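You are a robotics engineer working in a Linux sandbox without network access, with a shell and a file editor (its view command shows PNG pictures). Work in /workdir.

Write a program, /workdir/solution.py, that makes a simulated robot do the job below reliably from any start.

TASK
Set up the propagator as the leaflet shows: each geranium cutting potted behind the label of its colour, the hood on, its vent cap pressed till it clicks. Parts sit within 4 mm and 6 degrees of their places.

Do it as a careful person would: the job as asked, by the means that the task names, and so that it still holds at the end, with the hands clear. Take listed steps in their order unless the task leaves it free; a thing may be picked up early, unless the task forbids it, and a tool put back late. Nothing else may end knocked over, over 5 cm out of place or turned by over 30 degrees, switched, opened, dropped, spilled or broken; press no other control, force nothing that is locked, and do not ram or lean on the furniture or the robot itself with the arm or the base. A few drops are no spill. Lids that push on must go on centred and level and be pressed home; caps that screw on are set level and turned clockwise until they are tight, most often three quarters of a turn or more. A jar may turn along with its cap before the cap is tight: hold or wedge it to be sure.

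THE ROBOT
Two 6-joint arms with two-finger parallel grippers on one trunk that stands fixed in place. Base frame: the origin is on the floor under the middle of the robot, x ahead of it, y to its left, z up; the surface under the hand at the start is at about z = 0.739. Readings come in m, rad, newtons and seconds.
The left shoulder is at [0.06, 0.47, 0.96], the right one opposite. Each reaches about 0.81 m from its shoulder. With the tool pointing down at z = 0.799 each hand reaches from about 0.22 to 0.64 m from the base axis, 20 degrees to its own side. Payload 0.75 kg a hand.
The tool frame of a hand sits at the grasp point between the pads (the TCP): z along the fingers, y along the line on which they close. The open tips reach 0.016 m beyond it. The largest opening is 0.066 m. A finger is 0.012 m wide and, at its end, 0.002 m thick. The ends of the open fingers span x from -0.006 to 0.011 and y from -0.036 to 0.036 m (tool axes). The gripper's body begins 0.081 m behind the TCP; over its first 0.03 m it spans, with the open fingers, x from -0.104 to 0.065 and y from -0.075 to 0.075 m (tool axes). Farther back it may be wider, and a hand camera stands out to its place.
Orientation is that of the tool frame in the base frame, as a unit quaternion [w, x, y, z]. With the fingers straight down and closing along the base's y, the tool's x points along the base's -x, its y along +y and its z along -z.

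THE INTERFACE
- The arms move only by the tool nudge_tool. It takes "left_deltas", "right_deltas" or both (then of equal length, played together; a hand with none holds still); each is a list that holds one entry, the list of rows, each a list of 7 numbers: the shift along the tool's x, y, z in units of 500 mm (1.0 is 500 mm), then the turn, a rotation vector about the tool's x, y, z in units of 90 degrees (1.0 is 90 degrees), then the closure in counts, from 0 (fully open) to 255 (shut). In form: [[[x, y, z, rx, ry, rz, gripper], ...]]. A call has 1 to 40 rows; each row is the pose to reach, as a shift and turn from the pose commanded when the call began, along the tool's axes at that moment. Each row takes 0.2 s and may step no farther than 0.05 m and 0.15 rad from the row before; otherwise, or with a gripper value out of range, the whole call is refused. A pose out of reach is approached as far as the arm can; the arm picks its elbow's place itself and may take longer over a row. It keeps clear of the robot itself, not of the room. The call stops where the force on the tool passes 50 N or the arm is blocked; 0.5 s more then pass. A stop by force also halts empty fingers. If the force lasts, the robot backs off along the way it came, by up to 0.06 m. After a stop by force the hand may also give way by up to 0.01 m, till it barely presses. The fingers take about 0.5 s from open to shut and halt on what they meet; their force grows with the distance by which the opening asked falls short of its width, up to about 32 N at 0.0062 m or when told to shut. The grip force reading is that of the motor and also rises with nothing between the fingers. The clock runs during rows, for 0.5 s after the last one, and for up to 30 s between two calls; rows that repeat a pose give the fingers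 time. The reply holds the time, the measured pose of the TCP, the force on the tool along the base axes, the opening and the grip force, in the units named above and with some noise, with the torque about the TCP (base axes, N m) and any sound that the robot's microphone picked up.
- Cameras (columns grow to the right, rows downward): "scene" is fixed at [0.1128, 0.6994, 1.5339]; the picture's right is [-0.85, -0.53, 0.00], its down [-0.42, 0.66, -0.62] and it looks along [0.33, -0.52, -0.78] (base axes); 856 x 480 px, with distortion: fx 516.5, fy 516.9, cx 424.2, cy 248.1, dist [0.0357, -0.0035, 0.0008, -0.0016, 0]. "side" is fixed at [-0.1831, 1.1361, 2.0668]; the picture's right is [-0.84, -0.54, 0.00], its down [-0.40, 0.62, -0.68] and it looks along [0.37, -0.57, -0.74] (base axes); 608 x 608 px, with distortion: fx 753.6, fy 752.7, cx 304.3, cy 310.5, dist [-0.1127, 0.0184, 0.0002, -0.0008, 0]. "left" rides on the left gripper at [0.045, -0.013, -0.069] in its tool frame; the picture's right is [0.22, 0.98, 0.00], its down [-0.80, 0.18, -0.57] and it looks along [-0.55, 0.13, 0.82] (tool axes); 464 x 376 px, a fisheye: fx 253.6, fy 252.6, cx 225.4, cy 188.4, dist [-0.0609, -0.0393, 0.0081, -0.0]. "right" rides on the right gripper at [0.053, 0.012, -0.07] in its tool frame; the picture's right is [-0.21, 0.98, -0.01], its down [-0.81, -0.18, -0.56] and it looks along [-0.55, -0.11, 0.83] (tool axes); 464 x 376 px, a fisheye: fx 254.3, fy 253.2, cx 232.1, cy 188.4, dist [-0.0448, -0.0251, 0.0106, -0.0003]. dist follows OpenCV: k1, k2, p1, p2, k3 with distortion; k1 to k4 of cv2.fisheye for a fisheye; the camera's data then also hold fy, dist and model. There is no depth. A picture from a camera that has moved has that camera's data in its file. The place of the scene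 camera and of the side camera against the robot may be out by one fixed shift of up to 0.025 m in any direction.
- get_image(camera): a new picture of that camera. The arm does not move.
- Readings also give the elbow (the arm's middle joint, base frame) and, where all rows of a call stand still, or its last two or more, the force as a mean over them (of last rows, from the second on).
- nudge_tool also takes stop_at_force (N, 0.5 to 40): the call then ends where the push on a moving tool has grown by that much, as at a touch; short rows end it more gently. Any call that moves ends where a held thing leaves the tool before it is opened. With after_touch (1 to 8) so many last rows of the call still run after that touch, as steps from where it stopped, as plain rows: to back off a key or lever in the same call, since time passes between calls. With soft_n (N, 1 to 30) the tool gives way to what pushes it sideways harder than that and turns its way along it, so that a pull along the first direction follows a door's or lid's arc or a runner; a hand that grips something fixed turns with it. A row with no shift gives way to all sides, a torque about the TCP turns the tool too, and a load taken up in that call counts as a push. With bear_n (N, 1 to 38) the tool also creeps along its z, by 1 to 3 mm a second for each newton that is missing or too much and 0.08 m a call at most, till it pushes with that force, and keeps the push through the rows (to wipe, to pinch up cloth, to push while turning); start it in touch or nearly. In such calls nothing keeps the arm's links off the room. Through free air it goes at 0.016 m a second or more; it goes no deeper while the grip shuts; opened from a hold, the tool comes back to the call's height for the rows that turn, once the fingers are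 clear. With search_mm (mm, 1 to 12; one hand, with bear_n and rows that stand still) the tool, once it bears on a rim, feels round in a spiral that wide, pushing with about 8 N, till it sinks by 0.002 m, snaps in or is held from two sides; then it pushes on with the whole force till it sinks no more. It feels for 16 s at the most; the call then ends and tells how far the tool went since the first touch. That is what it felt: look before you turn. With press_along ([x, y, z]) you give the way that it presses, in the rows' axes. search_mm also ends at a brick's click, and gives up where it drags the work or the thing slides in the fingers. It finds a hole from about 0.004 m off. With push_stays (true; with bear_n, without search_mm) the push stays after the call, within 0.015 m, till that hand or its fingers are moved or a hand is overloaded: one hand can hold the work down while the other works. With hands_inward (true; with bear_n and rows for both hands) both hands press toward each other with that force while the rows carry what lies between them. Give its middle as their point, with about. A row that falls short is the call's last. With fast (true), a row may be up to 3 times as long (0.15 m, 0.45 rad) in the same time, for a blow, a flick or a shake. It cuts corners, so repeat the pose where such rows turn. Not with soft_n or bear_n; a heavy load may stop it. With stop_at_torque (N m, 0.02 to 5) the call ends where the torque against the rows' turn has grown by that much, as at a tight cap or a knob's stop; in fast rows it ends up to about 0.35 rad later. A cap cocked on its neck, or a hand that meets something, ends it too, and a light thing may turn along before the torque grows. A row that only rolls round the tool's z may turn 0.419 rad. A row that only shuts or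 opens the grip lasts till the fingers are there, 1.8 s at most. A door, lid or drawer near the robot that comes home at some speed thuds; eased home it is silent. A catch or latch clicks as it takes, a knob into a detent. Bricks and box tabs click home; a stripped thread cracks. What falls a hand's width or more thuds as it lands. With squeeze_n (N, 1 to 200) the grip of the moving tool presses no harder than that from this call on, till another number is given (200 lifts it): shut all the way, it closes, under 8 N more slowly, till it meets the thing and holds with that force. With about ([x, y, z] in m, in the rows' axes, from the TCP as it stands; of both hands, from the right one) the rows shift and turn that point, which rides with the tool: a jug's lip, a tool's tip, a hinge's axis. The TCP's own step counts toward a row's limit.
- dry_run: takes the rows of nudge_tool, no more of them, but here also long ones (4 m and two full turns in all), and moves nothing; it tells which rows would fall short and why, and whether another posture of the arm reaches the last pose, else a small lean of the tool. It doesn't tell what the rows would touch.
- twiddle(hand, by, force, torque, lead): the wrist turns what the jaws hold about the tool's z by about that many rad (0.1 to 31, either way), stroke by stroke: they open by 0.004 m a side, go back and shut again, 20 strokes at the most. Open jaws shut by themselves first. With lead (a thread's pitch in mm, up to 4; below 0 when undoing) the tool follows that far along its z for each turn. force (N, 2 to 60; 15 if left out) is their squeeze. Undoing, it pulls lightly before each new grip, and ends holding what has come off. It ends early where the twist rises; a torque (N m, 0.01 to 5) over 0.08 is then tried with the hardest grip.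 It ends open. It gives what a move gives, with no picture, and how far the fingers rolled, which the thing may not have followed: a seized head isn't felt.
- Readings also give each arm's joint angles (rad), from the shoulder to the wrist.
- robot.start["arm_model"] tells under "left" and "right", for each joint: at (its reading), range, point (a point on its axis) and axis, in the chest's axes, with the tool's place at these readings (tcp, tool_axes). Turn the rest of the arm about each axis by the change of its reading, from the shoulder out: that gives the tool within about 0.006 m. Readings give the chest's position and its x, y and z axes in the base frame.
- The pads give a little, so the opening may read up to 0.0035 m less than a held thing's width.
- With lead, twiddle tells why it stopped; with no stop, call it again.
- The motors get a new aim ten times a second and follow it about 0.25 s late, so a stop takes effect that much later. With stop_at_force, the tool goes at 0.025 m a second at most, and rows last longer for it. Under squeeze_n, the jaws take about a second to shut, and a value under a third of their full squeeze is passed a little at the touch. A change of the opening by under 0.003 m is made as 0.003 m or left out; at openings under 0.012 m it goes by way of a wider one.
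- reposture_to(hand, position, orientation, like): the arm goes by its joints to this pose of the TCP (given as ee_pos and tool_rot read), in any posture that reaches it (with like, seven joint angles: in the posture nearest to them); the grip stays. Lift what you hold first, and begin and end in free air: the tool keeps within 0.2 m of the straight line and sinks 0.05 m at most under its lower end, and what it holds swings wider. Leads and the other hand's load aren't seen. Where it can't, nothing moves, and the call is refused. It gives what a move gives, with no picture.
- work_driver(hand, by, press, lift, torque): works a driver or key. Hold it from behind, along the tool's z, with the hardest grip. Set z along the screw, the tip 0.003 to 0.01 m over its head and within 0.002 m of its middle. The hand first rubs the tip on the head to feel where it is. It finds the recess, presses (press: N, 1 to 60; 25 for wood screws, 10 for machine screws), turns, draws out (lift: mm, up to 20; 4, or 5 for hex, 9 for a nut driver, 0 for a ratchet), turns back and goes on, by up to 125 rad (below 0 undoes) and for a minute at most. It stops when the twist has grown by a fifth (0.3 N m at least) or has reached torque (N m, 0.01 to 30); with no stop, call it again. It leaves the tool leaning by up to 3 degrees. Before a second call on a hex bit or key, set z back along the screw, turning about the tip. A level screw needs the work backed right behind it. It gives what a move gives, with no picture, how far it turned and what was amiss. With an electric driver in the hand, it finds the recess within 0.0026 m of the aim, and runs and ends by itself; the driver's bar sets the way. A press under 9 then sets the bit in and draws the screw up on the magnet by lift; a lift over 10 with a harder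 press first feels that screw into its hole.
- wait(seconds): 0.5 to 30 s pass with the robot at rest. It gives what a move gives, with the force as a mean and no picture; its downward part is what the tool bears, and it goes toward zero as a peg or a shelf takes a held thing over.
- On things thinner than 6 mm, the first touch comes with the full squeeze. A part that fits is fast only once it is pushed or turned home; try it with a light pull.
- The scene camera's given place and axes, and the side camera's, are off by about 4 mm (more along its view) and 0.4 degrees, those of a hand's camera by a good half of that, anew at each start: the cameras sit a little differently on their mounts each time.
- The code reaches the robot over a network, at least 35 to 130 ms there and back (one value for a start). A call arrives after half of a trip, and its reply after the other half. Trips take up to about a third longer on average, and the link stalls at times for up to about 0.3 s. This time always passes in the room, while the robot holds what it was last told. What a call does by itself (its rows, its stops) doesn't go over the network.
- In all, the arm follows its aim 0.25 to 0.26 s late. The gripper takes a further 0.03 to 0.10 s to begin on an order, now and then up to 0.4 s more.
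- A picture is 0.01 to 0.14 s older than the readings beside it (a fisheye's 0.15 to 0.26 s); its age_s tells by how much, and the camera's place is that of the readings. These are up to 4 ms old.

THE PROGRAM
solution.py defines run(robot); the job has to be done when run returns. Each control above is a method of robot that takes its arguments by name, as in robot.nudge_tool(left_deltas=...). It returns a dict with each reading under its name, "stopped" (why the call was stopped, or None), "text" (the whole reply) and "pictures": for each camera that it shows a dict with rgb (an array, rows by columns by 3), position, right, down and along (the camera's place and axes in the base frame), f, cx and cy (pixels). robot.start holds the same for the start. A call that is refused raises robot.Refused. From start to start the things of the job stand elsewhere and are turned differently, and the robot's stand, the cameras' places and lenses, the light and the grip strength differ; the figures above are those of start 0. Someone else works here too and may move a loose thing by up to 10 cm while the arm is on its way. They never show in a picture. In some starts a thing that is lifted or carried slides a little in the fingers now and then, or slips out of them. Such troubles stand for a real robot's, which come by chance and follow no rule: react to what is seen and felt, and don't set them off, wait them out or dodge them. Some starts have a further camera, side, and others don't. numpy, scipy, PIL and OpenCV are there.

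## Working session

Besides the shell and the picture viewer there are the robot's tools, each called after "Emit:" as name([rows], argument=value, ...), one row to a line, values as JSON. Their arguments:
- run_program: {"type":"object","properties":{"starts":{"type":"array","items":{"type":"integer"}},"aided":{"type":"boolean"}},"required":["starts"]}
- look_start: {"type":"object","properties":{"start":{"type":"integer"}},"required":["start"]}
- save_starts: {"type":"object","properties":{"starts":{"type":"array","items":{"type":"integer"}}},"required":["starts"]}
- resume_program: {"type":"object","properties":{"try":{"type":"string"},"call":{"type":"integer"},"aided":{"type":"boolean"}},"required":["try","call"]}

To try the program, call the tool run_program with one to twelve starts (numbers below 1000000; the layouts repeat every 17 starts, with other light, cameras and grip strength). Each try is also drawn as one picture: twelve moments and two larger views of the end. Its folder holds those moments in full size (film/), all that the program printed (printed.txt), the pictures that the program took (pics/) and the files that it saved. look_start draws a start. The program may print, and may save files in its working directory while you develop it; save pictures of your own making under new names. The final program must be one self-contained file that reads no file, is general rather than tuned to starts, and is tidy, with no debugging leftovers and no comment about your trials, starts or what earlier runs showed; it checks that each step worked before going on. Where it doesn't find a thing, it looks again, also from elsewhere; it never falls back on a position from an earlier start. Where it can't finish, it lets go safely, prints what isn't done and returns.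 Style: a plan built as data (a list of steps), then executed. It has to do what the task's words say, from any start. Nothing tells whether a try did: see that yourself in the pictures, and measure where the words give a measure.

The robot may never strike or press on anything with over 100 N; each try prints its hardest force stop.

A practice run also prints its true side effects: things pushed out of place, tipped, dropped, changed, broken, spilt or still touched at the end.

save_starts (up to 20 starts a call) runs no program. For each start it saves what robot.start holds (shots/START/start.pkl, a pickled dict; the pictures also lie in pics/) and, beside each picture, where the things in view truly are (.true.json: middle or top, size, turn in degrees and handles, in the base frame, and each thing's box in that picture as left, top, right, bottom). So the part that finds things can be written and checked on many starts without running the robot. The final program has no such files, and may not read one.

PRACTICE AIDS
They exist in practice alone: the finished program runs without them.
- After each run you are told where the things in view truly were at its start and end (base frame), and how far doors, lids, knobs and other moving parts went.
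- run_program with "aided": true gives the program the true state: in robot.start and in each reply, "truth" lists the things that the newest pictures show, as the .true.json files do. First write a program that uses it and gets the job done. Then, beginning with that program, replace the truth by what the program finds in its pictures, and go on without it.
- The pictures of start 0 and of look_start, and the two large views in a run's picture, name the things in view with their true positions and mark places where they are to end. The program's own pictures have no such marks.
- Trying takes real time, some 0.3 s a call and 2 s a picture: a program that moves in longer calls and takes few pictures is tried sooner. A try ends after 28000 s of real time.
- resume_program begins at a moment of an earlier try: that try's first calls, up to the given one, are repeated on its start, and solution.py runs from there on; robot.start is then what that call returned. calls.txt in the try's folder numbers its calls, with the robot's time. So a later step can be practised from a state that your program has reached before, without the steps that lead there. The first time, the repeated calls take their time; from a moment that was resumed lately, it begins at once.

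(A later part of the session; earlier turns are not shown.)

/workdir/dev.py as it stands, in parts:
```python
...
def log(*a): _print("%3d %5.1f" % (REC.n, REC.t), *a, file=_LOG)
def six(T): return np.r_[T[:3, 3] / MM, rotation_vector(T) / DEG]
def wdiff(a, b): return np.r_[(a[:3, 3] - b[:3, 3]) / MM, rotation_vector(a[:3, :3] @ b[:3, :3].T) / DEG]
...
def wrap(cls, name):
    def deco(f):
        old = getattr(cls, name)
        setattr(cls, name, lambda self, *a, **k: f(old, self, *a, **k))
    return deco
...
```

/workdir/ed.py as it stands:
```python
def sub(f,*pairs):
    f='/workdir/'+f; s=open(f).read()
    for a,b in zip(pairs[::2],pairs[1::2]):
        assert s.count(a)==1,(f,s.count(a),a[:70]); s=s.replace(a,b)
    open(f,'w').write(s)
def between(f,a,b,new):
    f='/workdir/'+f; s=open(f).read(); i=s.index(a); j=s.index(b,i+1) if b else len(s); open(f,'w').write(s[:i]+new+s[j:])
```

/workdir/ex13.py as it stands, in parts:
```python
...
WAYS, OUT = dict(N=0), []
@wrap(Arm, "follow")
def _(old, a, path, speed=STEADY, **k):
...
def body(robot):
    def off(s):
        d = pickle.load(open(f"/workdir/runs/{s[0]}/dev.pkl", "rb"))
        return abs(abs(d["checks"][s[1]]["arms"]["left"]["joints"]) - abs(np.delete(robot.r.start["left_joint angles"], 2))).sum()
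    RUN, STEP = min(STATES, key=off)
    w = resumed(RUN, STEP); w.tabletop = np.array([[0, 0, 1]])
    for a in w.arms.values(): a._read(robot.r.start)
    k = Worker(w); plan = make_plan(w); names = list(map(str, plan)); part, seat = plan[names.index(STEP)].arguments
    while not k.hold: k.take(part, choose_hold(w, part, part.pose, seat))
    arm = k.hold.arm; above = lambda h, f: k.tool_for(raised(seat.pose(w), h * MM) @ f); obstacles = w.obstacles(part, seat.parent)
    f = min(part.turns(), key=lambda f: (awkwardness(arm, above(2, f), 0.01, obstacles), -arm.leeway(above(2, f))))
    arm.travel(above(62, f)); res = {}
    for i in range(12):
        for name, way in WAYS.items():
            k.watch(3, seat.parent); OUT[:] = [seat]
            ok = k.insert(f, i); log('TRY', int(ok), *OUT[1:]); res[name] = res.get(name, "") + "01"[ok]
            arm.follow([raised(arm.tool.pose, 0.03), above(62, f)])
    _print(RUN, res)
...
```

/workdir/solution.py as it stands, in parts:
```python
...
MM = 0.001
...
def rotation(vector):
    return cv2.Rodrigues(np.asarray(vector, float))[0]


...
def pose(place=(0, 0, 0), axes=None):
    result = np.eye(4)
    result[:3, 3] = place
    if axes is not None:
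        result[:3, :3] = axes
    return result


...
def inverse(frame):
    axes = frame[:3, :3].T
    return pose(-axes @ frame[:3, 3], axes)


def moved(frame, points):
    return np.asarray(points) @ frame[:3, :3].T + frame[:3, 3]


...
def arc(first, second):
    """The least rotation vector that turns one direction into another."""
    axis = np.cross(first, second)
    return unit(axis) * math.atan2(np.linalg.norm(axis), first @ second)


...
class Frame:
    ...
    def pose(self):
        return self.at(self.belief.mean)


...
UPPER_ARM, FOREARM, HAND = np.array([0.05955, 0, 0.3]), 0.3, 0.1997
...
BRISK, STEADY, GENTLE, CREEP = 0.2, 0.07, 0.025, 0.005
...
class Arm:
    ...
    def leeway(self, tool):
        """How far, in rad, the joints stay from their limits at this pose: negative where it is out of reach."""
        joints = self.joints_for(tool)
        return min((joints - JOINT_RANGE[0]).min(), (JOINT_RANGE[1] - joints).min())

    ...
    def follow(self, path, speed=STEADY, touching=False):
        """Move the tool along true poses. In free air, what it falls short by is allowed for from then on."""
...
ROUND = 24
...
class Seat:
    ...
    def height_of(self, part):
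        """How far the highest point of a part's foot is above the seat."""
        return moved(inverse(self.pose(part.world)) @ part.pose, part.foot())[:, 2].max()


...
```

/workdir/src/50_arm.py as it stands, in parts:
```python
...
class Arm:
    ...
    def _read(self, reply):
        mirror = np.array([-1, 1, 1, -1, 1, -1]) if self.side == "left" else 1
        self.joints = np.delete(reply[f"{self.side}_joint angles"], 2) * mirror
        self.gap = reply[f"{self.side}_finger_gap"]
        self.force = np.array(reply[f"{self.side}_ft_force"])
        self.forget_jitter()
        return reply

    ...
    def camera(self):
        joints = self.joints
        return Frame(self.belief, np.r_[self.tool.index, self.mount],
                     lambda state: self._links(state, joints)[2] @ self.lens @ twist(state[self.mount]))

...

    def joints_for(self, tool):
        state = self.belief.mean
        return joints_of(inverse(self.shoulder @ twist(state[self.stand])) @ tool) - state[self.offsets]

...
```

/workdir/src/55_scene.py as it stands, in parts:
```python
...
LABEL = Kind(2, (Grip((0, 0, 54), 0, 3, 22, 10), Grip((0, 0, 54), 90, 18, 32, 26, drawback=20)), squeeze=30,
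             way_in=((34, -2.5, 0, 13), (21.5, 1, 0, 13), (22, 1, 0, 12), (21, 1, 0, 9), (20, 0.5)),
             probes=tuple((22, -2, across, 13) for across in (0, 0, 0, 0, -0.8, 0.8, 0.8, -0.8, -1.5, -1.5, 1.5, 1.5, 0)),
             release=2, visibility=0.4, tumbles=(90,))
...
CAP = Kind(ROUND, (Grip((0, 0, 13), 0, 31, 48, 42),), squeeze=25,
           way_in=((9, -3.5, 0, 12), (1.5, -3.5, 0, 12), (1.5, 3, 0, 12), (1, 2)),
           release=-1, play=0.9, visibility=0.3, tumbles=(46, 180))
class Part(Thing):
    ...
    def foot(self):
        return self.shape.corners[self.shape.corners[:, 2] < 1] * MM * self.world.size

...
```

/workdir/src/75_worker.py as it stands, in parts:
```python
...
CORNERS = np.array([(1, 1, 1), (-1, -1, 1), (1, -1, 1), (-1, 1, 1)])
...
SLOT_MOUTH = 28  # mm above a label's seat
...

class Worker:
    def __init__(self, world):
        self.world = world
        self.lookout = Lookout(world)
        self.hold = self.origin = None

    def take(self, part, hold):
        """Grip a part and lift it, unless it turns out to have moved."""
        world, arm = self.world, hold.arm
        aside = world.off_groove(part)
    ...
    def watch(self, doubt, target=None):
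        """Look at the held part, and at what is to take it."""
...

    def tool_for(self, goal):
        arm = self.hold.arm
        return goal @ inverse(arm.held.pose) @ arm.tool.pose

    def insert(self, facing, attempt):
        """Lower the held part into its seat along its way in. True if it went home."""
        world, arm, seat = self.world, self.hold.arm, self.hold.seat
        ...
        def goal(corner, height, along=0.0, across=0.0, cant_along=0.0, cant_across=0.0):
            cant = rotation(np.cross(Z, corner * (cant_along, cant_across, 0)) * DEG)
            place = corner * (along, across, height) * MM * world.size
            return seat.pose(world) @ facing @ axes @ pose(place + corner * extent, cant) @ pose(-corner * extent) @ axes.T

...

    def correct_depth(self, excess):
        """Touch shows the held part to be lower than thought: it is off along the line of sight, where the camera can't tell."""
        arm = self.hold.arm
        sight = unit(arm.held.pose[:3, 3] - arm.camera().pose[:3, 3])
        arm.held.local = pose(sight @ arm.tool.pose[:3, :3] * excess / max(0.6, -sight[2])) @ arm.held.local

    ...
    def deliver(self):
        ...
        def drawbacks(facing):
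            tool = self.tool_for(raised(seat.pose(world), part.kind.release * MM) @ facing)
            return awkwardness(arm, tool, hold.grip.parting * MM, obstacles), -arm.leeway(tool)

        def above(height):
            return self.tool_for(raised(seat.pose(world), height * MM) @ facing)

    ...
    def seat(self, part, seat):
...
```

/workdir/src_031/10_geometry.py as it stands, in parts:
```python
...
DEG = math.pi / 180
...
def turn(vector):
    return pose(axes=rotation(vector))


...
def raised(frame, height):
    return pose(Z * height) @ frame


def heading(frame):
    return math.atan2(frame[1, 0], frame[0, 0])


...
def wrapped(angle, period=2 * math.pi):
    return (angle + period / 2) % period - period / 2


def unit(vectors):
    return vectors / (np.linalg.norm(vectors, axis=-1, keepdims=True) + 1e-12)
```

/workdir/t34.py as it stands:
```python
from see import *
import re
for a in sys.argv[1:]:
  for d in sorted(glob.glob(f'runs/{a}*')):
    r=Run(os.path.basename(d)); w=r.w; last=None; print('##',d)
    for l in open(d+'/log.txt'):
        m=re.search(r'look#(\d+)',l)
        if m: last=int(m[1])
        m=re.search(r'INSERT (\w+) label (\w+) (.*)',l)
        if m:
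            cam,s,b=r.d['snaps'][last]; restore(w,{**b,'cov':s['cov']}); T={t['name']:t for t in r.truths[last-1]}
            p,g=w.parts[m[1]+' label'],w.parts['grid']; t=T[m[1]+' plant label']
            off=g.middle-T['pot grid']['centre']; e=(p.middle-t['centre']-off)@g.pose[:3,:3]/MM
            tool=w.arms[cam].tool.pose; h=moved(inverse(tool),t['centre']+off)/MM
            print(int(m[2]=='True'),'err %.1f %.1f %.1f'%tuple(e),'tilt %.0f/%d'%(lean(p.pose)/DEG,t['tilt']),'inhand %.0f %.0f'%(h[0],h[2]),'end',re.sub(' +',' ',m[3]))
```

```bash
cd /workdir && grep -n -A4 "^LABEL = " src_031/55_scene.py; grep -n "LABEL_LIFTS" -r src_031; sed -n '/def insert/,/def is_over/p' src_031/75_worker.py; ls runs | tail -12; for n in 038 039 040 041; do echo == $n; grep -h TRY runs/$n*/log.txt | cut -c10-260; done
```

```text
48:LABEL = Kind(2, (Grip((0, 0, 54), 0, 3, 22, 10), Grip((0, 0, 54), 90, 18, 32, 26, drawback=20)), squeeze=30,
49-             way_in=((32, -1.2, -0.7, 10), (25, -1.2, -0.7, 10), (25, -1.2, 0.7, 10), (25, 1.2, 0.7, 10), (24, 0.8, 0.5)),
50-             release=2, play=0.9, visibility=0.4, tumbles=(90,))
51-HOOD = Kind(1, tuple(Grip((0, 0, 107), yaw + skew, 49, 64, 60, abs(skew)) for skew in (0, -16, 16) for yaw in (90, -90)),
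52-            squeeze=32, pace=0.06, heft=0.5, overhang=0.475,
src_031/75_worker.py:5:LABEL_LIFTS = (0, 0, 3, 3, -1.5, 5)  # mm, by attempt: the camera looks along a held label and hardly sees it slide
src_031/75_worker.py:94:        way_in = [(height + LABEL_LIFTS[attempt] * (kind is LABEL), *rest) for height, *rest in kind.way_in]
    def insert(self, facing, attempt):
        """Lower the held part into its seat along its way in. True if it went home."""
        world, arm, seat = self.world, self.hold.arm, self.hold.seat
        part, kind = arm.held, arm.held.kind
        axes = turn(Z * heading(inverse(part.pose) @ arm.tool.pose) * (kind.turns == ROUND))
        extent = np.r_[part.foot()[:, :2].max(0), 0]

        def goal(corner, height, along=0.0, across=0.0, cant_along=0.0, cant_across=0.0):
            cant = rotation(np.cross(Z, corner * (cant_along, cant_across, 0)) * DEG)
            place = corner * (along, across, height) * MM * world.size
            return seat.pose(world) @ facing @ axes @ pose(place + corner * extent, cant) @ pose(-corner * extent) @ axes.T

        def move(speed, *stages):
            arm.follow([pose(trim) @ self.tool_for(goal(leading, *stage)) for stage in stages], speed, touching=True)

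        def miss(stage):
            return moved((part.pose - goal(leading, *stage)) @ axes, leading * extent)

        way_in = [(height + LABEL_LIFTS[attempt] * (kind is LABEL), *rest) for height, *rest in kind.way_in]
        hover, *sweep = way_in
        corners = sorted(CORNERS, key=lambda corner: -arm.leeway(self.tool_for(goal(corner, *hover))))
        leading, trim = corners[attempt % 2], np.zeros(3)
        for gain in (0.7, 0.5, 0.4):
            move(GENTLE, (hover[0] + 14, *hover[1:]), hover)
            if kind.play < 1:
                self.watch(0.15, seat.parent)
            trim -= gain * miss(hover)
            if np.abs(miss(hover) @ (part.pose @ axes)[:3, :2]).max() < kind.play * MM:
                break
        deepest = trim[2] - kind.play * MM
        for stage in sweep:
            move(CREEP, stage)
            trim[2] = max(deepest, trim[2] - 0.7 * miss(stage)[2])
        level = way_in[-1][0]
        for height in np.linspace(level, kind.release, math.ceil((level - kind.release) / 10) + 1)[1:]:
            move(GENTLE, (height,))
            if seat.height_of(part) > (height * world.size + 4.5) * MM:
                return False
        return True

    def is_over(self, seat):
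032_start115
032_start116
032_start117
033_start113
034_start104
035_start105
036_start104
037_start113
038_start104
039_start113
040_start113
041_start104
== 038
 TRY 1 1,2.4,32 -2,-1.0,34 -3,0.5,28 -2,0.1,22 -1,-1.3,21 -1,-1.1,17 1,1.2,13 -1,-0.6,0
 TRY 0 -5,1.7,39 -3,-1.0,34 -3,-0.4,22 -2,-0.9,23 3,1.4,27
 TRY 1 -3,0.6,38 -2,-0.8,23 -3,-1.3,21 0,-0.8,18 0,-1.3,10 0,-0.6,5
 TRY 1 -2,1.5,42 -2,0.9,27 -4,0.1,22 -3,-0.4,20 1,-0.8,19 1,-0.6,12 2,0.4,6
 TRY 1 -6,2.1,44 -3,2.6,36 -2,0.7,35 -5,1.2,27 -6,-0.1,26 -4,1.1,26 -4,0.7,26 -3,1.4,27 -0,0.6,27 -1,0.7,26 -2,-1.7,24 -2,-3.2,21 -0,-3.3,20 -1,-3.7,9 -0,-4.6,1
 TRY 1 -2,3.5,40 -4,1.1,38 -3,-1.1,35 -3,1.0,25 -3,2.5,27 -3,3.0,26 -2,-0.9,23 -1,-3.9,20 -1,-3.7,20 -1,-3.1,11 -2,-3.2,0
 TRY 1 -4,2.8,41 -1,1.0,35 -4,-1.0,22 -2,-3.1,19 0,-2.9,18 -0,-3.7,9 0,-2.6,2
 TRY 1 -3,4.8,44 -1,-1.3,33 -3,1.0,23 -3,-0.7,21 1,-0.1,17 2,-0.1,11 2,-0.8,3
 TRY 1 -4,4.8,44 -3,0.1,34 -3,-0.5,22 -4,-0.9,21 2,-0.8,18 2,0.9,13 2,-0.1,3
 TRY 0 -4,4.2,44 -4,1.7,37 -5,0.7,23 -4,2.4,24 2,2.4,24 4,5.4,24
6 TRY 1 -4,4.4,43 -4,-0.3,36 -3,-0.4,23 -2,0.4,22 0,-0.7,17 0,-1.3,8 0,-0.5,1
3 TRY 1 -3,2.8,42 -3,1.6,38 -6,1.5,26 -5,2.3,26 -2,1.7,27 -1,2.1,27 -1,1.3,27 -2,-1.8,25 -2,-1.5,25 -5,0.3,27 -2,-1.5,22 -2,-1.7,22 0,-1.5,18 -0,-1.2,12 -1,-3.1,2
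== 039
 TRY 1 -3,-0.8,35 -1,1.3,35 -2,0.8,24 -0,-0.9,19 2,0.9,19 1,-0.0,10 1,-0.7,2
 TRY 1 -1,2.4,36 -3,0.3,35 -1,1.5,27 -1,2.1,26 -3,1.9,26 -2,1.3,27 -2,1.3,27 -7,-1.2,25 -6,-3.5,24 -2,-3.6,22 0,-2.3,19 0,-2.9,10 -0,-3.2,2
 TRY 0 -2,1.6,37 -1,3.1,26 -1,2.3,26 -1,2.4,26 -7,-1.1,24 -5,-1.3,23 -1,1.0,26
 TRY 1 -2,1.6,37 -1,4.0,27 -2,3.3,26 -2,-1.2,24 -2,-1.5,22 -0,-0.5,18 -1,-0.3,11 -1,-0.4,3
 TRY 0 -0,3.2,39 -1,0.6,35 -1,2.7,26 -2,3.0,27 -2,2.3,27 -3,2.2,27 -3,1.1,26 -6,-0.8,24 -4,-1.3,23 -0,0.8,26
 TRY 0 -2,2.8,37 -3,2.4,36 -4,-0.4,34 -2,3.0,27 -1,2.6,26 -1,0.8,26 -2,1.0,26 -3,0.2,26 -7,-1.4,24 -4,-1.8,22 -2,0.9,26
 TRY 0 -1,1.8,38 0,3.7,27 -0,3.8,26 -6,-0.2,25 -3,-0.3,24 -2,2.2,27
 TRY 0 -0,3.4,39 -3,1.0,36 -3,2.1,27 -2,3.3,26 -1,3.1,27 -2,1.8,27 -2,1.3,27 -4,-0.2,24 -2,-0.6,24 1,2.5,27
 TRY 0 -1,1.9,39 0,4.4,27 -1,2.8,26 -2,2.9,27 -6,-0.1,24 -4,-2.0,24 -1,1.5,28
 TRY 0 -0,3.6,39 -3,0.3,34 -2,1.4,24 1,0.9,22 5,4.6,27
 TRY 0 0,2.9,39 -3,1.5,35 -3,1.8,25 -2,3.2,26 -1,1.5,25 -1,0.7,25 -2,-0.3,25 -3,-0.4,26 -3,-0.6,26 -4,-0.2,26 -5,-0.6,26 -4,-0.9,26 -4,-1.1,26 -3,-0.5,26 -2,0.2,26 -0,0.3,24 3,3.5,29
1 TRY 0 -1,3.2,39 -3,1.2,35 -2,2.2,25 -1,2.7,25 -0,1.6,24 1,0.1,24 3,2.7,29
== 040
 TRY 1 -2,0.8,34 -1,2.8,27 -4,1.0,27 -2,-1.1,23 0,-0.2,23 0,-1.2,22 1,-2.5,19 -2,-1.8,18 -3,-0.6,11 0,-0.2,1
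 TRY 1 -3,3.7,36 -2,0.4,34 -2,2.6,27 -3,1.8,27 -3,2.0,27 -2,-1.8,24 1,-2.6,23 1,-1.5,21 1,-1.4,19 -1,-1.6,19 -1,0.2,11 0,1.9,3
 TRY 1 -3,3.2,36 -3,1.1,33 -3,2.8,27 -3,1.6,27 -2,1.2,27 -3,1.4,28 -3,1.0,27 -1,-2.4,26 0,-3.5,23 0,-3.2,21 1,-2.0,21 1,-0.7,20 -1,0.3,20 1,0.2,12 0,0.1,2
 TRY 1 -3,3.4,36 -2,0.4,35 -3,2.9,27 -3,2.1,27 -3,2.0,27 -3,1.1,28 -2,0.0,27 -1,-0.2,27 -1,-1.0,27 -0,-3.6,22 0,-3.1,20 1,-1.4,20 2,-0.8,20 -1,0.3,20 -0,0.2,12 0,0.3,3
 TRY 1 -2,2.7,35 -3,0.7,34 -3,2.3,26 -2,0.5,26 -2,0.6,26 -2,0.7,26 -3,0.4,26 -0,-1.1,25 -2,-1.7,25 -1,-2.3,22 1,-1.8,20 2,-1.1,20 1,-0.1,21 -1,0.4,21 0,1.1,13 0,1.6,4
 TRY 1 -3,3.1,36 -3,0.7,35 -3,3.1,27 -3,0.3,27 -2,-2.0,22 1,-2.0,20 1,-2.2,21 2,-0.7,20 -2,-0.7,19 -1,0.7,12 1,1.6,4
 TRY 1 -2,1.8,35 -1,2.6,26 -3,1.0,26 -2,1.8,26 -2,-1.9,24 1,-1.5,21 1,-2.4,21 2,-1.4,21 -2,-0.6,19 0,0.6,12 -0,1.5,4
 TRY 1 -4,1.6,34 -2,0.7,34 -2,-0.3,22 0,0.3,22 1,-2.4,21 1,-1.5,19 -1,-0.5,18 0,0.2,12 0,0.3,3
 TRY 1 -2,2.7,35 -2,4.4,27 -3,0.4,27 -3,1.0,27 -2,1.3,27 -2,1.1,27 -1,-2.2,26 -1,-2.4,23 1,-2.3,21 1,-2.1,21 1,-1.9,20 -1,-0.7,19 -0,-1.6,11 -0,-0.2,1
 TRY 1 -1,2.8,35 -2,1.1,33 -2,3.2,27 -1,3.3,27 -4,-2.3,26 -1,-2.7,22 -0,-2.2,21 1,-2.0,21 1,-0.8,21 -2,-0.4,19 -1,-0.1,11 1,-0.2,2
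 TRY 1 -2,1.5,34 -2,2.8,26 -1,0.9,26 -2,1.8,26 -4,-1.4,25 -1,-1.4,23 0,-1.7,21 2,-1.8,20 2,-1.1,21 -1,0.3,20 -0,0.6,12 0,1.5,4
 TRY 1 -3,2.1,35 -3,0.6,35 -3,0.4,23 0,-0.3,22 2,-1.9,22 2,-0.5,19 -1,-0.6,19 -0,0.7,11 -0,0.9,4
== 041
 TRY 1 0,3.0,33 -2,-3.2,32 -3,-0.9,33 -3,2.8,26 -2,0.6,23 0,-0.2,24 0,-0.5,24 0,-1.0,22 -1,-0.7,17 -0,1.7,13 -1,-0.1,5
 TRY 0 -3,1.7,38 -3,2.4,28 -2,3.1,26 -2,-0.3,26 -1,-0.0,24 -1,-1.1,24 0,1.7,27 1,1.2,28 -2,0.1,27
 TRY 0 -4,4.2,37 -3,0.4,36 -3,0.8,23 -1,0.5,25 1,0.5,26 2,1.4,26 -3,1.5,26
 TRY 1 -1,1.3,36 -3,0.4,25 -3,1.5,26 -1,0.5,25 -4,-0.7,26 -4,-1.2,25 -1,-0.6,26 -1,0.9,26 -2,1.0,26 -4,-1.2,25 -3,-0.9,26 0,-0.7,26 -1,2.3,26 -4,-0.1,25 -2,-0.1,25 -1,-2.0,23 -1,-1.8,23 0,-1.8,19 0,-1.1,14 -1,-0.1,4
 TRY 0 -3,1.6,36 -3,1.9,26 -3,0.8,26 -2,0.0,25 -2,-0.7,24 -3,-1.5,24 -2,-1.4,24 -0,-0.5,26 -3,2.7,26
 TRY 1 -4,3.4,38 -1,-1.8,33 -4,0.3,35 -3,2.8,25 -2,0.9,25 -2,-0.2,25 -2,-0.7,25 -1,0.1,28 -1,0.2,26 -4,-0.6,25 -2,1.5,25 -1,-0.4,25 -2,-2.1,24 -0,-0.8,25 -1,0.2,25 -1,-0.2,25 1,-1.7,21 -0,-1.9,13 -0,-1.1,2
 TRY 0 -2,0.6,37 -3,0.3,25 -3,1.1,25 -2,1.0,25 -2,0.4,25 1,0.2,25 1,0.8,25 2,0.7,25 -0,0.6,25
 TRY 0 -2,2.7,37 -3,-0.8,33 -3,0.1,24 -0,1.4,24 1,0.3,24 0,0.4,24 -0,-0.9,25 2,2.3,23
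5 TRY 1 -4,2.5,37 -2,1.3,35 -0,-0.9,20 -0,-1.4,18 -0,-0.5,22 1,-1.0,21 -1,0.0,18 -1,-1.3,12 -0,-0.7,2
9 TRY 0 -1,1.3,35 -2,0.1,24 -2,0.1,25 -1,-0.2,25 1,0.7,26 -3,1.1,26
6 TRY 0 -2,1.9,36 -2,1.8,25 -3,0.8,30 -4,2.4,33 -2,-0.2,30 -2,1.0,32 -2,-2.0,30 -0,-2.4,28 0,-1.0,22 1,-0.2,22 1,-2.3,19 0,0.4,21 0,-1.4,19 1,-2.2,12 1,1.8,8
2 TRY 0 -1,1.7,34 -2,-0.8,20 -1,0.1,24 1,-1.6,21 2,-0.4,17 -2,0.2,20 1,1.4,12 2,2.3,13
```

```bash
cd /workdir && cat src/10_geometry.py | sed -n 1,105p; cat ed.py; cat ex8.py; grep -h "ROUTE.*label" runs/032*/log.txt | cut -c10-80 | awk '{print $5,$6}' | sort | uniq -c
```

```text
import contextlib
import heapq
import itertools
import math
import re
from dataclasses import dataclass, field

import cv2
import numpy as np
from scipy.spatial import ConvexHull
from scipy.spatial.transform import Rotation

MM = 0.001
DEG = math.pi / 180
X, Y, Z = np.eye(3)


# ---------------------------------------------------------------- poses (4 x 4)

def rotation(vector):
    return cv2.Rodrigues(np.asarray(vector, float))[0]


def rotation_vector(matrix):
    skew = 0.5 * np.array([matrix[2, 1] - matrix[1, 2], matrix[0, 2] - matrix[2, 0], matrix[1, 0] - matrix[0, 1]])
    if np.trace(matrix[:3, :3]) > 2.9999:
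        return skew
    return cv2.Rodrigues(np.ascontiguousarray(matrix[:3, :3]))[0].ravel()


def pose(place=(0, 0, 0), axes=None):
    result = np.eye(4)
    result[:3, 3] = place
    if axes is not None:
        result[:3, :3] = axes
    return result


def turn(vector):
    return pose(axes=rotation(vector))


def twist(six):
    return pose(six[:3], rotation(six[3:]))


def inverse(frame):
    axes = frame[:3, :3].T
    return pose(-axes @ frame[:3, 3], axes)


def moved(frame, points):
    return np.asarray(points) @ frame[:3, :3].T + frame[:3, 3]


def raised(frame, height):
    return pose(Z * height) @ frame


def heading(frame):
    return math.atan2(frame[1, 0], frame[0, 0])


def lean(frame):
    return math.acos(min(1.0, max(-1.0, frame[2, 2])))


def arc(first, second):
    """The least rotation vector that turns one direction into another."""
    axis = np.cross(first, second)
    return unit(axis) * math.atan2(np.linalg.norm(axis), first @ second)


def is_upright(frame):
    return lean(frame) < 0.3


def gap_between(a, b):
    """Distance and angle from one pose to another."""
    step = inverse(a) @ b
    return np.linalg.norm(step[:3, 3]), np.linalg.norm(rotation_vector(step))


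def blend(a, b, share):
    step = inverse(a) @ b
    return a @ pose(step[:3, 3] * share, rotation(rotation_vector(step) * share))


def subdivided(path, far, angle):
    """The poses after the first along a path, with more between them so that no step is longer than given."""
    poses = []
    for before, after in zip(path, path[1:]):
        count = max(1, math.ceil(np.divide(gap_between(before, after), (far, angle)).max()))
        poses += [blend(before, after, (number + 1) / count) for number in range(count)]
    return poses


def wrapped(angle, period=2 * math.pi):
    return (angle + period / 2) % period - period / 2


def unit(vectors):
    return vectors / (np.linalg.norm(vectors, axis=-1, keepdims=True) + 1e-12)


def sub(f,*pairs):
    f='/workdir/'+f; s=open(f).read()
    for a,b in zip(pairs[::2],pairs[1::2]):
        assert s.count(a)==1,(f,s.count(a),a[:70]); s=s.replace(a,b)
    open(f,'w').write(s)
def between(f,a,b,new):
    f='/workdir/'+f; s=open(f).read(); i=s.index(a); j=s.index(b,i+1) if b else len(s); open(f,'w').write(s[:i]+new+s[j:])
def run(robot): dev_run(robot, _run)
      4 ('left', 0,
      5 ('left', 14,
      7 ('left', 21,
      4 ('left', 28,
      1 ('left', 34,
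      8 ('left', 7,
```

```bash
cd /workdir && cp -r src src_041 && python - <<'E'
from ed import *
between('src/75_worker.py','        def move(speed, *stages):','    def correct_depth','''        def tool_at(stage):
            tool = pose(trim) @ self.tool_for(goal(leading, *stage))
            wrist = moved(tool, -Z * HAND)
            reach = goal(leading, *stage)[:3, 3] - wrist
            return pose(wrist, rotation(arc(reach, reach + sway))) @ pose(-wrist) @ tool

        def move(speed, *stages):
            arm.follow(list(map(tool_at, stages)), speed, touching=True)

        def miss(stage):
            return moved((part.pose - goal(leading, *stage)) @ axes, leading * extent)

        def steer(stage):
            """By the wrist alone: a shoulder that turned back would lift the part off."""
            if kind.probes:
                sway[:2] = np.clip(sway - 0.8 * miss(stage), -8 * MM, 8 * MM)[:2]

        def over_mouth():
            return moved(inverse(goal(leading, SLOT_MOUTH)) @ part.pose, part.foot())[:, 2].min()

        hover, *sweep = kind.way_in
        corners = sorted(CORNERS, key=lambda corner: -arm.leeway(self.tool_for(goal(corner, *hover))))
        leading, trim, sway = corners[attempt % 2], np.zeros(3), np.zeros(3)
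        for gain in (0.7, 0.5, 0.4):
            move(GENTLE, (hover[0] + 14, *hover[1:]), hover)
            if kind in (LABEL, CAP):
                self.watch(0.15, seat.parent)
            trim -= gain * miss(hover)
            if np.abs(miss(hover) @ (part.pose @ axes)[:3, :2]).max() < kind.play * MM:
                break
        heights = []
        for stage in kind.probes:
            move(CREEP, kind.probes[0])
            heights.append(over_mouth())
            if heights[-1] < max(-5 * MM, np.median(heights) - 2.7 * MM):
                break
            steer(stage)
        if len(heights) > 2:
            self.correct_depth(np.median(heights))
        deepest = trim[2] - kind.play * MM
        for stage in sweep:
            move(CREEP, stage)
            steer(stage)
            trim[2] = max(deepest, trim[2] - 0.7 * miss(stage)[2])
        level = kind.way_in[-1][0]
        for height in np.linspace(level, kind.release, math.ceil((level - kind.release) / 10) + 1)[1:]:
            if kind.probes and over_mouth() > -2 * MM:
                return False
            move(GENTLE, (height,))
            steer((height,))
            if seat.height_of(part) > (height * world.size + 4.5) * MM:
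                self.correct_depth(max(-4 * MM, over_mouth()) * bool(kind.probes))
                return False
        return True

''')
sub('src/55_scene.py','(21.5, 1, 0, 13), (22, 1, 0, 12), (21, 1, 0, 9), (20, 0.5)),','(20, 1, 0, 13), (20, 1, 0, 12), (19.5, 1, 0, 9), (18, 0.5)),','probes=tuple((22, -2,','probes=tuple((21, -2,')
E
cat src/*.py dev.py ex13.py > solution.py && python -c "import ast;ast.parse(open('solution.py').read())"
```

```text
(no output)
```

Emit:
resume_program(try="032_start104", call=382, aided=true)

```text
start 104: the program ran to its end; ended at 1223 s after 224 calls; force stops 0; side effects: cut label3 is still touched; picture: runs/042_start104/film.png
truly, at the start (base frame, m): propagator base middle [0.464, 0.041, 0.754], turned -107.0 degrees; pot grid middle [0.318, 0.101, 0.736], turned 88.0 degrees; clay pot middle [0.323, 0.297, 0.756], turned -73.0 degrees; red geranium cutting middle [0.358, -0.245, 0.779], turned -78.0 degrees; red plant label middle [0.52, 0.389, 0.767], turned 125.0 degrees; clay pot middle [0.33, 0.394, 0.756], turned -100.0 degrees; white geranium cutting middle [0.407, -0.302, 0.779], turned -90.0 degrees; white plant label middle [0.532, 0.357, 0.767], turned 115.0 degrees; clay pot middle [0.439, 0.252, 0.756], turned -93.0 degrees; pink geranium cutting middle [0.45, -0.211, 0.779], turned -113.0 degrees; pink plant label middle [0.574, 0.324, 0.767], turned 101.0 degrees; clay pot middle [0.414, 0.328, 0.756], turned -80.0 degrees; purple geranium cutting middle [0.327, -0.085, 0.779], turned -99.0 degrees; purple plant label middle [0.586, 0.269, 0.767], turned 113.0 degrees; clear hood middle [0.616, 0.019, 0.786], turned -101.0 degrees; vent cap middle [0.536, -0.202, 0.741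], turned -103.0 degrees
truly, at the end (base frame, m): propagator base middle [0.456, 0.045, 0.754], turned -110.0 degrees; pot grid middle [0.457, 0.045, 0.762], turned -110.0 degrees; clay pot middle [0.499, 0.131, 0.764], turned -63.0 degrees; red geranium cutting middle [0.499, 0.128, 0.79], turned -5.0 degrees; red plant label middle [0.456, 0.146, 0.769], turned 70.0 degrees; clay pot middle [0.478, 0.071, 0.764], turned 19.0 degrees; white geranium cutting middle [0.478, 0.072, 0.79], turned -128.0 degrees; white plant label middle [0.435, 0.087, 0.769], turned 70.0 degrees; clay pot middle [0.435, -0.048, 0.764], turned -95.0 degrees; pink geranium cutting middle [0.457, 0.012, 0.79], turned -63.0 degrees; pink plant label middle [0.413, 0.027, 0.769], turned 70.0 degrees; clay pot middle [0.456, 0.012, 0.764], turned 63.0 degrees; purple geranium cutting middle [0.436, -0.05, 0.79], turned -100.0 degrees; purple plant label middle [0.392, -0.034, 0.831], turned 69.0 degrees; clear hood middle [0.616, 0.019, 0.786], turned -101.0 degrees; vent cap middle [0.536, -0.202, 0.741], turned -103.0 degrees
032_start104 {'N': '111111111101'}
```

Emit:
resume_program(try="032_start113", call=347, aided=true)

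```text
start 113: the program ran to its end; ended at 1097 s after 232 calls; force stops 0; side effects: cut label1 is still touched; picture: runs/043_start113/film.png
truly, at the start (base frame, m): propagator base middle [0.47, 0.264, 0.767], turned -93.0 degrees; pot grid middle [0.338, 0.278, 0.748], turned -93.0 degrees; clay pot middle [0.327, 0.462, 0.769], turned -95.0 degrees; red geranium cutting middle [0.345, 0.097, 0.792], turned -58.0 degrees; red plant label middle [0.536, 0.499, 0.778], turned 62.0 degrees; clay pot middle [0.379, 0.615, 0.769], turned -52.0 degrees; white geranium cutting middle [0.464, -0.004, 0.792], turned -7.0 degrees; white plant label middle [0.569, 0.632, 0.778], turned -110.0 degrees; clay pot middle [0.446, 0.476, 0.769], turned -101.0 degrees; pink geranium cutting middle [0.345, -0.073, 0.792], turned -54.0 degrees; pink plant label middle [0.536, 0.542, 0.778], turned -110.0 degrees; clay pot middle [0.437, 0.549, 0.769], turned -92.0 degrees; purple geranium cutting middle [0.494, 0.083, 0.792], turned -53.0 degrees; purple plant label middle [0.535, 0.585, 0.778], turned 74.0 degrees; clear hood middle [0.623, 0.299, 0.798], turned -89.0 degrees; vent cap middle [0.64, 0.121, 0.753], turned -86.0 degrees
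truly, at the end (base frame, m): propagator base middle [0.456, 0.278, 0.767], turned -95.0 degrees; pot grid middle [0.457, 0.279, 0.774], turned -95.0 degrees; clay pot middle [0.475, 0.372, 0.776], turned -53.0 degrees; red geranium cutting middle [0.472, 0.374, 0.803], turned -118.0 degrees; red plant label middle [0.43, 0.376, 0.781], turned 85.0 degrees; clay pot middle [0.465, 0.246, 0.776], turned -134.0 degrees; white geranium cutting middle [0.472, 0.307, 0.803], turned 112.0 degrees; white plant label middle [0.425, 0.314, 0.84], turned -94.0 degrees; clay pot middle [0.47, 0.309, 0.776], turned -57.0 degrees; pink geranium cutting middle [0.463, 0.247, 0.803], turned 44.0 degrees; pink plant label middle [0.419, 0.25, 0.781], turned 85.0 degrees; clay pot middle [0.46, 0.182, 0.776], turned -80.0 degrees; purple geranium cutting middle [0.463, 0.181, 0.803], turned -72.0 degrees; purple plant label middle [0.414, 0.187, 0.781], turned -95.0 degrees; clear hood middle [0.623, 0.299, 0.798], turned -89.0 degrees; vent cap middle [0.64, 0.121, 0.753], turned -86.0 degrees
032_start113 {'N': '111111111011'}
```

```bash
cd /workdir && for n in 042 043; do echo == $n; grep -h TRY runs/$n*/log.txt | sed 's/.*TRY//' | cut -c1-260; done; python t34.py 042 043
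```

```text
== 042
 1 -1,3.3,36 -2,-1.0,35 -1,0.2,27 -2,2.8,29 -2,3.1,28 -1,2.2,28 -2,-3.2,24 -0,-3.3,22 -1,-3.2,21 -1,-2.5,19 -1,-1.3,16 -1,-1.5,7 1,0.4,2
 1 -1,0.5,37 -2,2.4,27 -3,2.0,28 -2,1.3,28 -3,0.6,28 -2,0.5,28 -0,-2.8,23 0,-4.6,21 0,-2.7,18 -0,-2.1,19 -2,-1.0,17 -1,-0.6,10 -1,-0.9,-0
 1 -2,1.4,35 -2,1.4,24 -2,-0.9,22 -1,-2.4,22 -1,-0.7,20 -1,-1.2,17 -1,-1.6,17 -1,0.2,10 -1,1.6,4
 1 -4,4.1,40 -2,1.4,35 -2,3.6,27 1,4.1,28 -0,1.3,27 -2,-3.3,23 -2,-3.2,25 -0,-3.3,21 -1,-2.5,16 -1,-1.4,15 -1,-2.1,8 0,0.1,3
 1 -2,2.4,37 -2,3.8,28 -1,3.0,28 -2,0.3,28 -2,-1.0,25 -2,-1.4,24 -0,-1.2,23 -0,-1.9,22 -1,-1.9,18 -1,-1.2,17 -2,-1.9,8 -0,0.8,3
 1 -0,2.5,37 -3,1.6,27 -3,1.7,27 -3,0.8,28 -1,-0.9,27 -0,1.6,28 -3,1.8,28 -2,-3.6,23 -1,-2.3,23 -1,-2.6,19 0,-2.2,17 -1,-1.9,16 -1,-1.6,9 0,0.3,2
 1 -5,2.1,40 -2,-0.6,32 0,0.0,21 -0,-1.1,20 -0,-0.8,19 0,-0.7,19 -1,-0.1,17 -1,1.0,13 -2,-0.4,3
 1 -3,2.8,39 -1,0.4,37 -4,2.1,28 -3,1.9,28 -3,0.8,27 -1,0.6,27 -1,-0.6,27 -1,-1.6,22 0,-2.3,22 -0,-1.2,21 -0,-1.9,18 -1,-2.0,14 -2,-0.8,9 0,-0.0,2
 1 -4,5.1,41 -2,1.0,36 -3,2.5,28 -3,0.7,28 -4,1.2,29 -1,1.3,28 -2,0.8,28 -1,0.9,28 -1,-0.3,28 0,-2.8,24 0,-4.8,21 -0,-3.9,19 0,-1.2,18 -1,-1.4,18 -1,-1.1,11 -1,-0.5,2
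 1 -3,2.8,37 -2,0.4,38 -3,1.4,25 -3,1.2,24 -3,1.3,26 -3,1.4,26 -3,0.7,25 -3,-0.2,24 -2,-0.5,24 -0,-3.1,20 1,-3.7,20 2,-1.7,17 3,-1.6,17 -1,0.8,19 -2,0.4,12 -1,0.9,5
 0 -2,2.4,38 -4,-0.6,31 -5,0.4,30 -5,1.1,30 -4,0.1,29 -3,-0.5,29 -3,0.2,29 -2,-0.7,28 -0,1.2,29 -1,0.3,28 -1,-0.2,28 -0,-0.9,27 -0,-0.2,29 -0,0.2,28 -1,1.4,29 -2,0.6,27 -1,0.4,27 -1,-0.6,28 1,1.1,32
 1 -1,-0.4,35 -3,2.7,31 -4,2.6,30 -3,0.3,30 -1,1.9,30 -2,-0.0,30 -2,0.1,30 -0,0.9,30 -1,-0.9,31 -1,-2.1,28 -2,-1.1,26 -1,-2.7,22 0,-1.6,18 0,-1.0,18 -0,-1.5,18 -1,0.2,11 0,0.6,4
== 043
 1 -2,1.4,34 -1,3.0,27 -2,2.4,26 -3,-1.6,23 -2,-1.2,24 -0,-2.4,19 0,-2.0,18 -2,-2.3,16 -1,0.6,10 0,0.9,3
 1 -4,2.0,34 -4,-0.0,34 -3,1.7,25 -2,1.2,24 -2,0.4,24 -2,0.1,24 -2,-1.1,24 -3,0.3,25 -3,0.5,25 -2,0.8,25 -2,-1.0,25 -2,-1.1,25 -2,-1.2,25 -0,-1.0,21 -1,-0.2,22 -0,0.3,22 -0,-2.2,18 -2,-1.9,17 -2,0.8,11 -0,1.0,3
 1 -3,3.4,35 -3,0.8,34 -4,2.5,26 -3,2.7,26 -2,-0.0,27 -1,-0.4,26 -2,0.4,26 -3,-0.3,27 -1,-0.7,23 -1,-0.2,24 -1,-0.6,23 -1,-0.7,22 -3,-2.9,17 -3,-1.2,8 -2,0.2,4
 1 -2,1.4,33 -3,-0.0,34 -3,1.9,27 -3,1.4,27 -2,-1.0,23 -2,0.1,24 -1,-1.1,23 -1,-1.4,22 -2,-1.5,16 -1,-0.3,10 -1,0.8,4
 1 -2,1.8,34 -2,5.1,32 -3,3.5,32 -2,1.7,32 -1,-4.9,24 0,-5.4,23 -0,-4.9,19 -0,-2.4,18 -2,-1.4,16 -1,-0.6,9 -0,0.6,2
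 1 -2,2.0,34 -4,0.5,34 -4,1.7,25 -3,0.8,24 -3,0.9,24 -3,1.6,25 -1,0.1,24 -1,-0.3,24 -0,-0.4,24 -0,-0.4,24 -1,-0.8,24 -2,-1.0,24 -2,-1.0,24 -2,0.3,24 -2,0.4,24 -3,2.4,28 -1,0.1,24 -1,-1.4,23 -1,-2.7,17 -0,-1.5,9 -0,1.4,5
 1 -2,2.1,34 -3,1.2,34 -2,3.4,28 -2,2.8,28 -2,1.4,29 -2,-1.0,25 -1,-1.6,24 -1,-1.3,24 -2,-1.0,23 -2,-3.2,17 -2,-2.5,8 -2,0.3,4
 1 -3,2.7,35 -3,1.6,34 -3,3.4,29 -2,2.5,29 -3,1.6,29 -2,0.7,29 -2,-0.0,29 -2,-2.7,25 -1,-2.3,24 -1,-2.2,24 -0,-2.2,22 -1,-2.9,16 -1,0.0,11 -1,1.1,4
 1 -3,2.9,35 -4,0.0,34 -4,2.8,28 -3,2.4,28 -3,1.6,27 -1,-2.0,24 -1,-0.5,24 -1,-1.4,24 -1,-1.8,23 -4,-3.8,17 -2,-0.8,9 -2,-0.1,4
 0 -2,2.0,35 -2,1.2,34 -0,4.3,31 -1,3.0,31 -1,1.8,31 -3,-0.2,31 -3,-0.6,31 -3,-0.1,31 -3,0.8,31 -3,0.1,31 -3,-0.1,31 -2,0.3,31 -2,1.0,31 -2,0.4,31 -2,0.1,31 -3,-0.4,28 -2,0.9,28 1,2.0,28 5,2.4,29
 1 -3,1.8,34 -2,1.7,35 -2,4.8,30 -1,3.6,30 -2,1.5,30 -2,-0.2,30 -3,-1.8,25 -0,-2.7,24 0,-2.6,21 1,-3.0,19 -2,-2.0,15 -0,-2.2,8 1,1.5,1
 1 -3,2.1,35 -3,0.6,34 -2,2.4,25 -2,1.6,25 -1,0.1,25 -1,-1.8,22 -3,-0.2,26 -1,-1.0,25 -0,-0.9,24 -1,-2.0,17 -0,-0.7,9 -0,1.4,5
## runs/042_start104
1 err 0.6 0.5 -1.2 tilt 13/12 inhand 12 30 end [1. 0.4 2.1]
1 err 0.2 0.7 0.4 tilt 13/12 inhand 13 31 end [-0.7 -0.9 -0.2]
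1 err 0.7 1.7 -0.6 tilt 13/11 inhand 13 30 end [-0.9 1.6 4.1]
1 err 0.5 0.4 -0.8 tilt 14/11 inhand 13 30 end [0. 0.1 2.5]
1 err 0.0 -0.1 0.3 tilt 13/11 inhand 13 31 end [-0. 0.8 3. ]
1 err -1.4 -0.3 0.0 tilt 13/10 inhand 12 31 end [0.2 0.3 1.9]
1 err -1.1 0.4 0.1 tilt 13/10 inhand 13 31 end [-2. -0.4 3.1]
1 err -1.3 -0.4 -0.6 tilt 13/10 inhand 12 31 end [ 0.1 -0. 1.9]
1 err -1.4 -0.4 0.5 tilt 14/10 inhand 13 31 end [-1.3 -0.5 1.8]
1 err -1.0 0.2 0.1 tilt 14/9 inhand 13 31 end [-0.7 0.9 4.4]
0 err -4.3 -0.0 3.2 tilt 13/8 inhand 13 31 end [ 1.4 1.1 29.9]
1 err -2.5 0.2 2.2 tilt 13/8 inhand 13 30 end [0.3 0.6 4.1]
## runs/043_start113
1 err -0.7 0.1 -2.0 tilt 13/12 inhand 10 30 end [0.2 0.9 2.7]
1 err -0.3 0.8 0.0 tilt 14/13 inhand 10 31 end [-0.1 1. 3. ]
1 err 0.1 -0.4 2.4 tilt 13/14 inhand 10 30 end [-1.6 0.2 4.1]
1 err 2.0 0.1 3.0 tilt 13/15 inhand 9 30 end [-1.2 0.8 3.6]
1 err 0.1 0.9 3.3 tilt 13/15 inhand 11 30 end [-0.2 0.6 1.6]
1 err 0.9 1.3 0.0 tilt 13/15 inhand 10 30 end [-0.1 1.4 4.3]
1 err 1.3 1.2 4.3 tilt 13/15 inhand 11 30 end [-1.8 0.3 3.9]
1 err 0.7 0.8 4.6 tilt 13/15 inhand 11 30 end [-0.7 1.1 3.6]
1 err 1.3 0.2 3.7 tilt 13/16 inhand 11 30 end [-1.6 -0.1 3.7]
0 err 4.0 0.8 2.8 tilt 12/9 inhand 10 29 end [ 5.5 2.4 27.4]
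1 err 1.8 1.0 3.2 tilt 13/16 inhand 10 31 end [1. 1.5 1.4]
1 err 1.5 0.2 1.5 tilt 13/16 inhand 10 29 end [-0.4 1.4 4.5]
```

```bash
cd /workdir && python - <<'E'
from ed import *
between('src/75_worker.py','    def tool_for(self, goal):','    def is_over','''    def insert(self, facing, attempt):
        """Lower the held part into its seat along its way in. True if it went home."""
        insertion = Insertion(self.hold, facing, attempt)
        insertion.line_up(lambda: self.watch(0.15, self.hold.seat.parent))
        insertion.feel_for_slot()
        insertion.sweep()
        return insertion.lower()

''')
sub('src/75_worker.py','''class Worker:
''','''class Insertion:
    """One try at bringing a held part into its seat, with a corner leading."""

    def __init__(self, hold, facing, attempt):
        self.arm, self.seat, self.facing = hold.arm, hold.seat, facing
        self.part = part = hold.arm.held
        self.kind = kind = part.kind
        self.axes = turn(Z * heading(inverse(part.pose) @ self.arm.tool.pose) * (kind.turns == ROUND))
        self.extent = np.r_[part.foot()[:, :2].max(0), 0]
        corners = sorted(CORNERS, key=lambda corner: -self.arm.leeway(self.arm.tool_for(self._goal(corner, *kind.way_in[0]))))
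        self.leading = corners[attempt % 2]
        self.trim = np.zeros(3)  # a correction made by the whole arm
        self.sway = np.zeros(3)  # one made by the wrist alone: a shoulder that turned back would lift the part off

    def _goal(self, corner, height, along=0.0, across=0.0, cant_along=0.0, cant_across=0.0):
        world, tip = self.part.world, corner * self.extent
        cant = rotation(np.cross(Z, corner * (cant_along, cant_across, 0)) * DEG)
        place = corner * (along, across, height) * MM * world.size
        return self.seat.pose(world) @ self.facing @ self.axes @ pose(place + tip, cant) @ pose(-tip) @ self.axes.T

    def _tool_at(self, stage):
        goal = self._goal(self.leading, *stage)
        tool = pose(self.trim) @ self.arm.tool_for(goal)
        wrist = moved(tool, -Z * HAND)
        reach = goal[:3, 3] - wrist
        return pose(wrist, rotation(arc(reach, reach + self.sway))) @ pose(-wrist) @ tool

    def _move(self, speed, *stages):
        self.arm.follow([self._tool_at(stage) for stage in stages], speed, touching=True)

    def _miss(self, stage):
        return moved((self.part.pose - self._goal(self.leading, *stage)) @ self.axes, self.leading * self.extent)

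    def _steer(self, stage):
        if self.kind.probes:
            self.sway[:2] = np.clip(self.sway - 0.8 * self._miss(stage), -8 * MM, 8 * MM)[:2]

    def _over_mouth(self):
        return moved(inverse(self._goal(self.leading, SLOT_MOUTH)) @ self.part.pose, self.part.foot())[:, 2].min()

    def _correct_depth(self, excess):
        """Touch shows the part to be lower than thought: it is off along the line of sight, where the camera can't tell."""
        sight = unit(self.part.pose[:3, 3] - self.arm.camera().pose[:3, 3])
        shift = sight * max(-2 * MM, excess) / max(0.6, -sight[2])
        self.part.local = pose(shift @ self.arm.tool.pose[:3, :3]) @ self.part.local

    def line_up(self, look):
        """Come down to the first stage, again and again until the part stops where it should."""
        hover = self.kind.way_in[0]
        for gain in (0.7, 0.5, 0.4):
            self._move(GENTLE, (hover[0] + 14, *hover[1:]), hover)
            if self.kind in (LABEL, CAP):
                look()
            self.trim -= gain * self._miss(hover)
            if np.abs(self._miss(hover) @ (self.part.pose @ self.axes)[:3, :2]).max() < self.kind.play * MM:
                break

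    def feel_for_slot(self):
        """Rub the leading corner over the surface until it sinks."""
        heights = []
        for stage in self.kind.probes:
            self._move(CREEP, self.kind.probes[0])
            heights.append(self._over_mouth())
            if heights[-1] < max(-5 * MM, np.median(heights) - 2.7 * MM):
                break
            self._steer(stage)
        if len(heights) > 2:
            self._correct_depth(np.median(heights))

    def sweep(self):
        deepest = self.trim[2] - self.kind.play * MM
        for stage in self.kind.way_in[1:]:
            self._move(CREEP, stage)
            self._steer(stage)
            self.trim[2] = max(deepest, self.trim[2] - 0.7 * self._miss(stage)[2])

    def lower(self):
        """Go straight down to where the part is let go. False if it is held up."""
        kind, level = self.kind, self.kind.way_in[-1][0]
        for height in np.linspace(level, kind.release, math.ceil((level - kind.release) / 10) + 1)[1:]:
            if kind.probes and self._over_mouth() > -2 * MM:
                return False
            self._move(GENTLE, (height,))
            self._steer((height,))
            if self.seat.height_of(self.part) > (height * self.part.world.size + 4.5) * MM:
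                if kind.probes:
                    self._correct_depth(self._over_mouth())
                return False
        return True


class Worker:
''',
'tool = self.tool_for(raised(seat.pose(world), part.kind.release','tool = arm.tool_for(raised(seat.pose(world), part.kind.release',
'return self.tool_for(raised(seat.pose(world), height','return arm.tool_for(raised(seat.pose(world), height')
sub('src/50_arm.py','''    def joints_for(self, tool):
''','''    def tool_for(self, goal):
        """The tool pose that brings the held part to a goal."""
        return goal @ inverse(self.held.pose) @ self.tool.pose

    def joints_for(self, tool):
''','''        self.force = np.array(reply[f"{self.side}_ft_force"])
''','')
sub('src/10_geometry.py','''def wrapped(angle, period=2 * math.pi):
    return (angle + period / 2) % period - period / 2


''','')
sub('dev.py','def six(T):','''def wrapped(angle, period=2 * math.pi): return (angle + period / 2) % period - period / 2
def six(T):''','''@wrap(Arm, "follow")''','''@wrap(Arm, "_read")
def _(old, a, reply):
    a.force = np.array(reply[f"{a.side}_ft_force"]); return old(a, reply)
@wrap(Arm, "follow")''')
sub('ex13.py','k.tool_for(','arm.tool_for(')
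E
grep -n "wrapped\|surprise\|field" src/*.py see.py off.py sm.py hist.py | cut -c1-150; sh mk.sh; python -m pyflakes solution.py 2>&1 | head
```

```text
src/10_geometry.py:6:from dataclasses import dataclass, field
src/20_solids.py:104:    marks: list = field(default_factory=list)  # (samples, material inside, material outside) on upper faces
src/20_solids.py:105:    swatches: list = field(default_factory=list)  # (shade, samples that have it, samples nearby that don't)
src/45_fitting.py:184:        self.surprise = math.sqrt(max(0.0, change @ self.gain @ pull))
python3.13: No module named pyflakes
```

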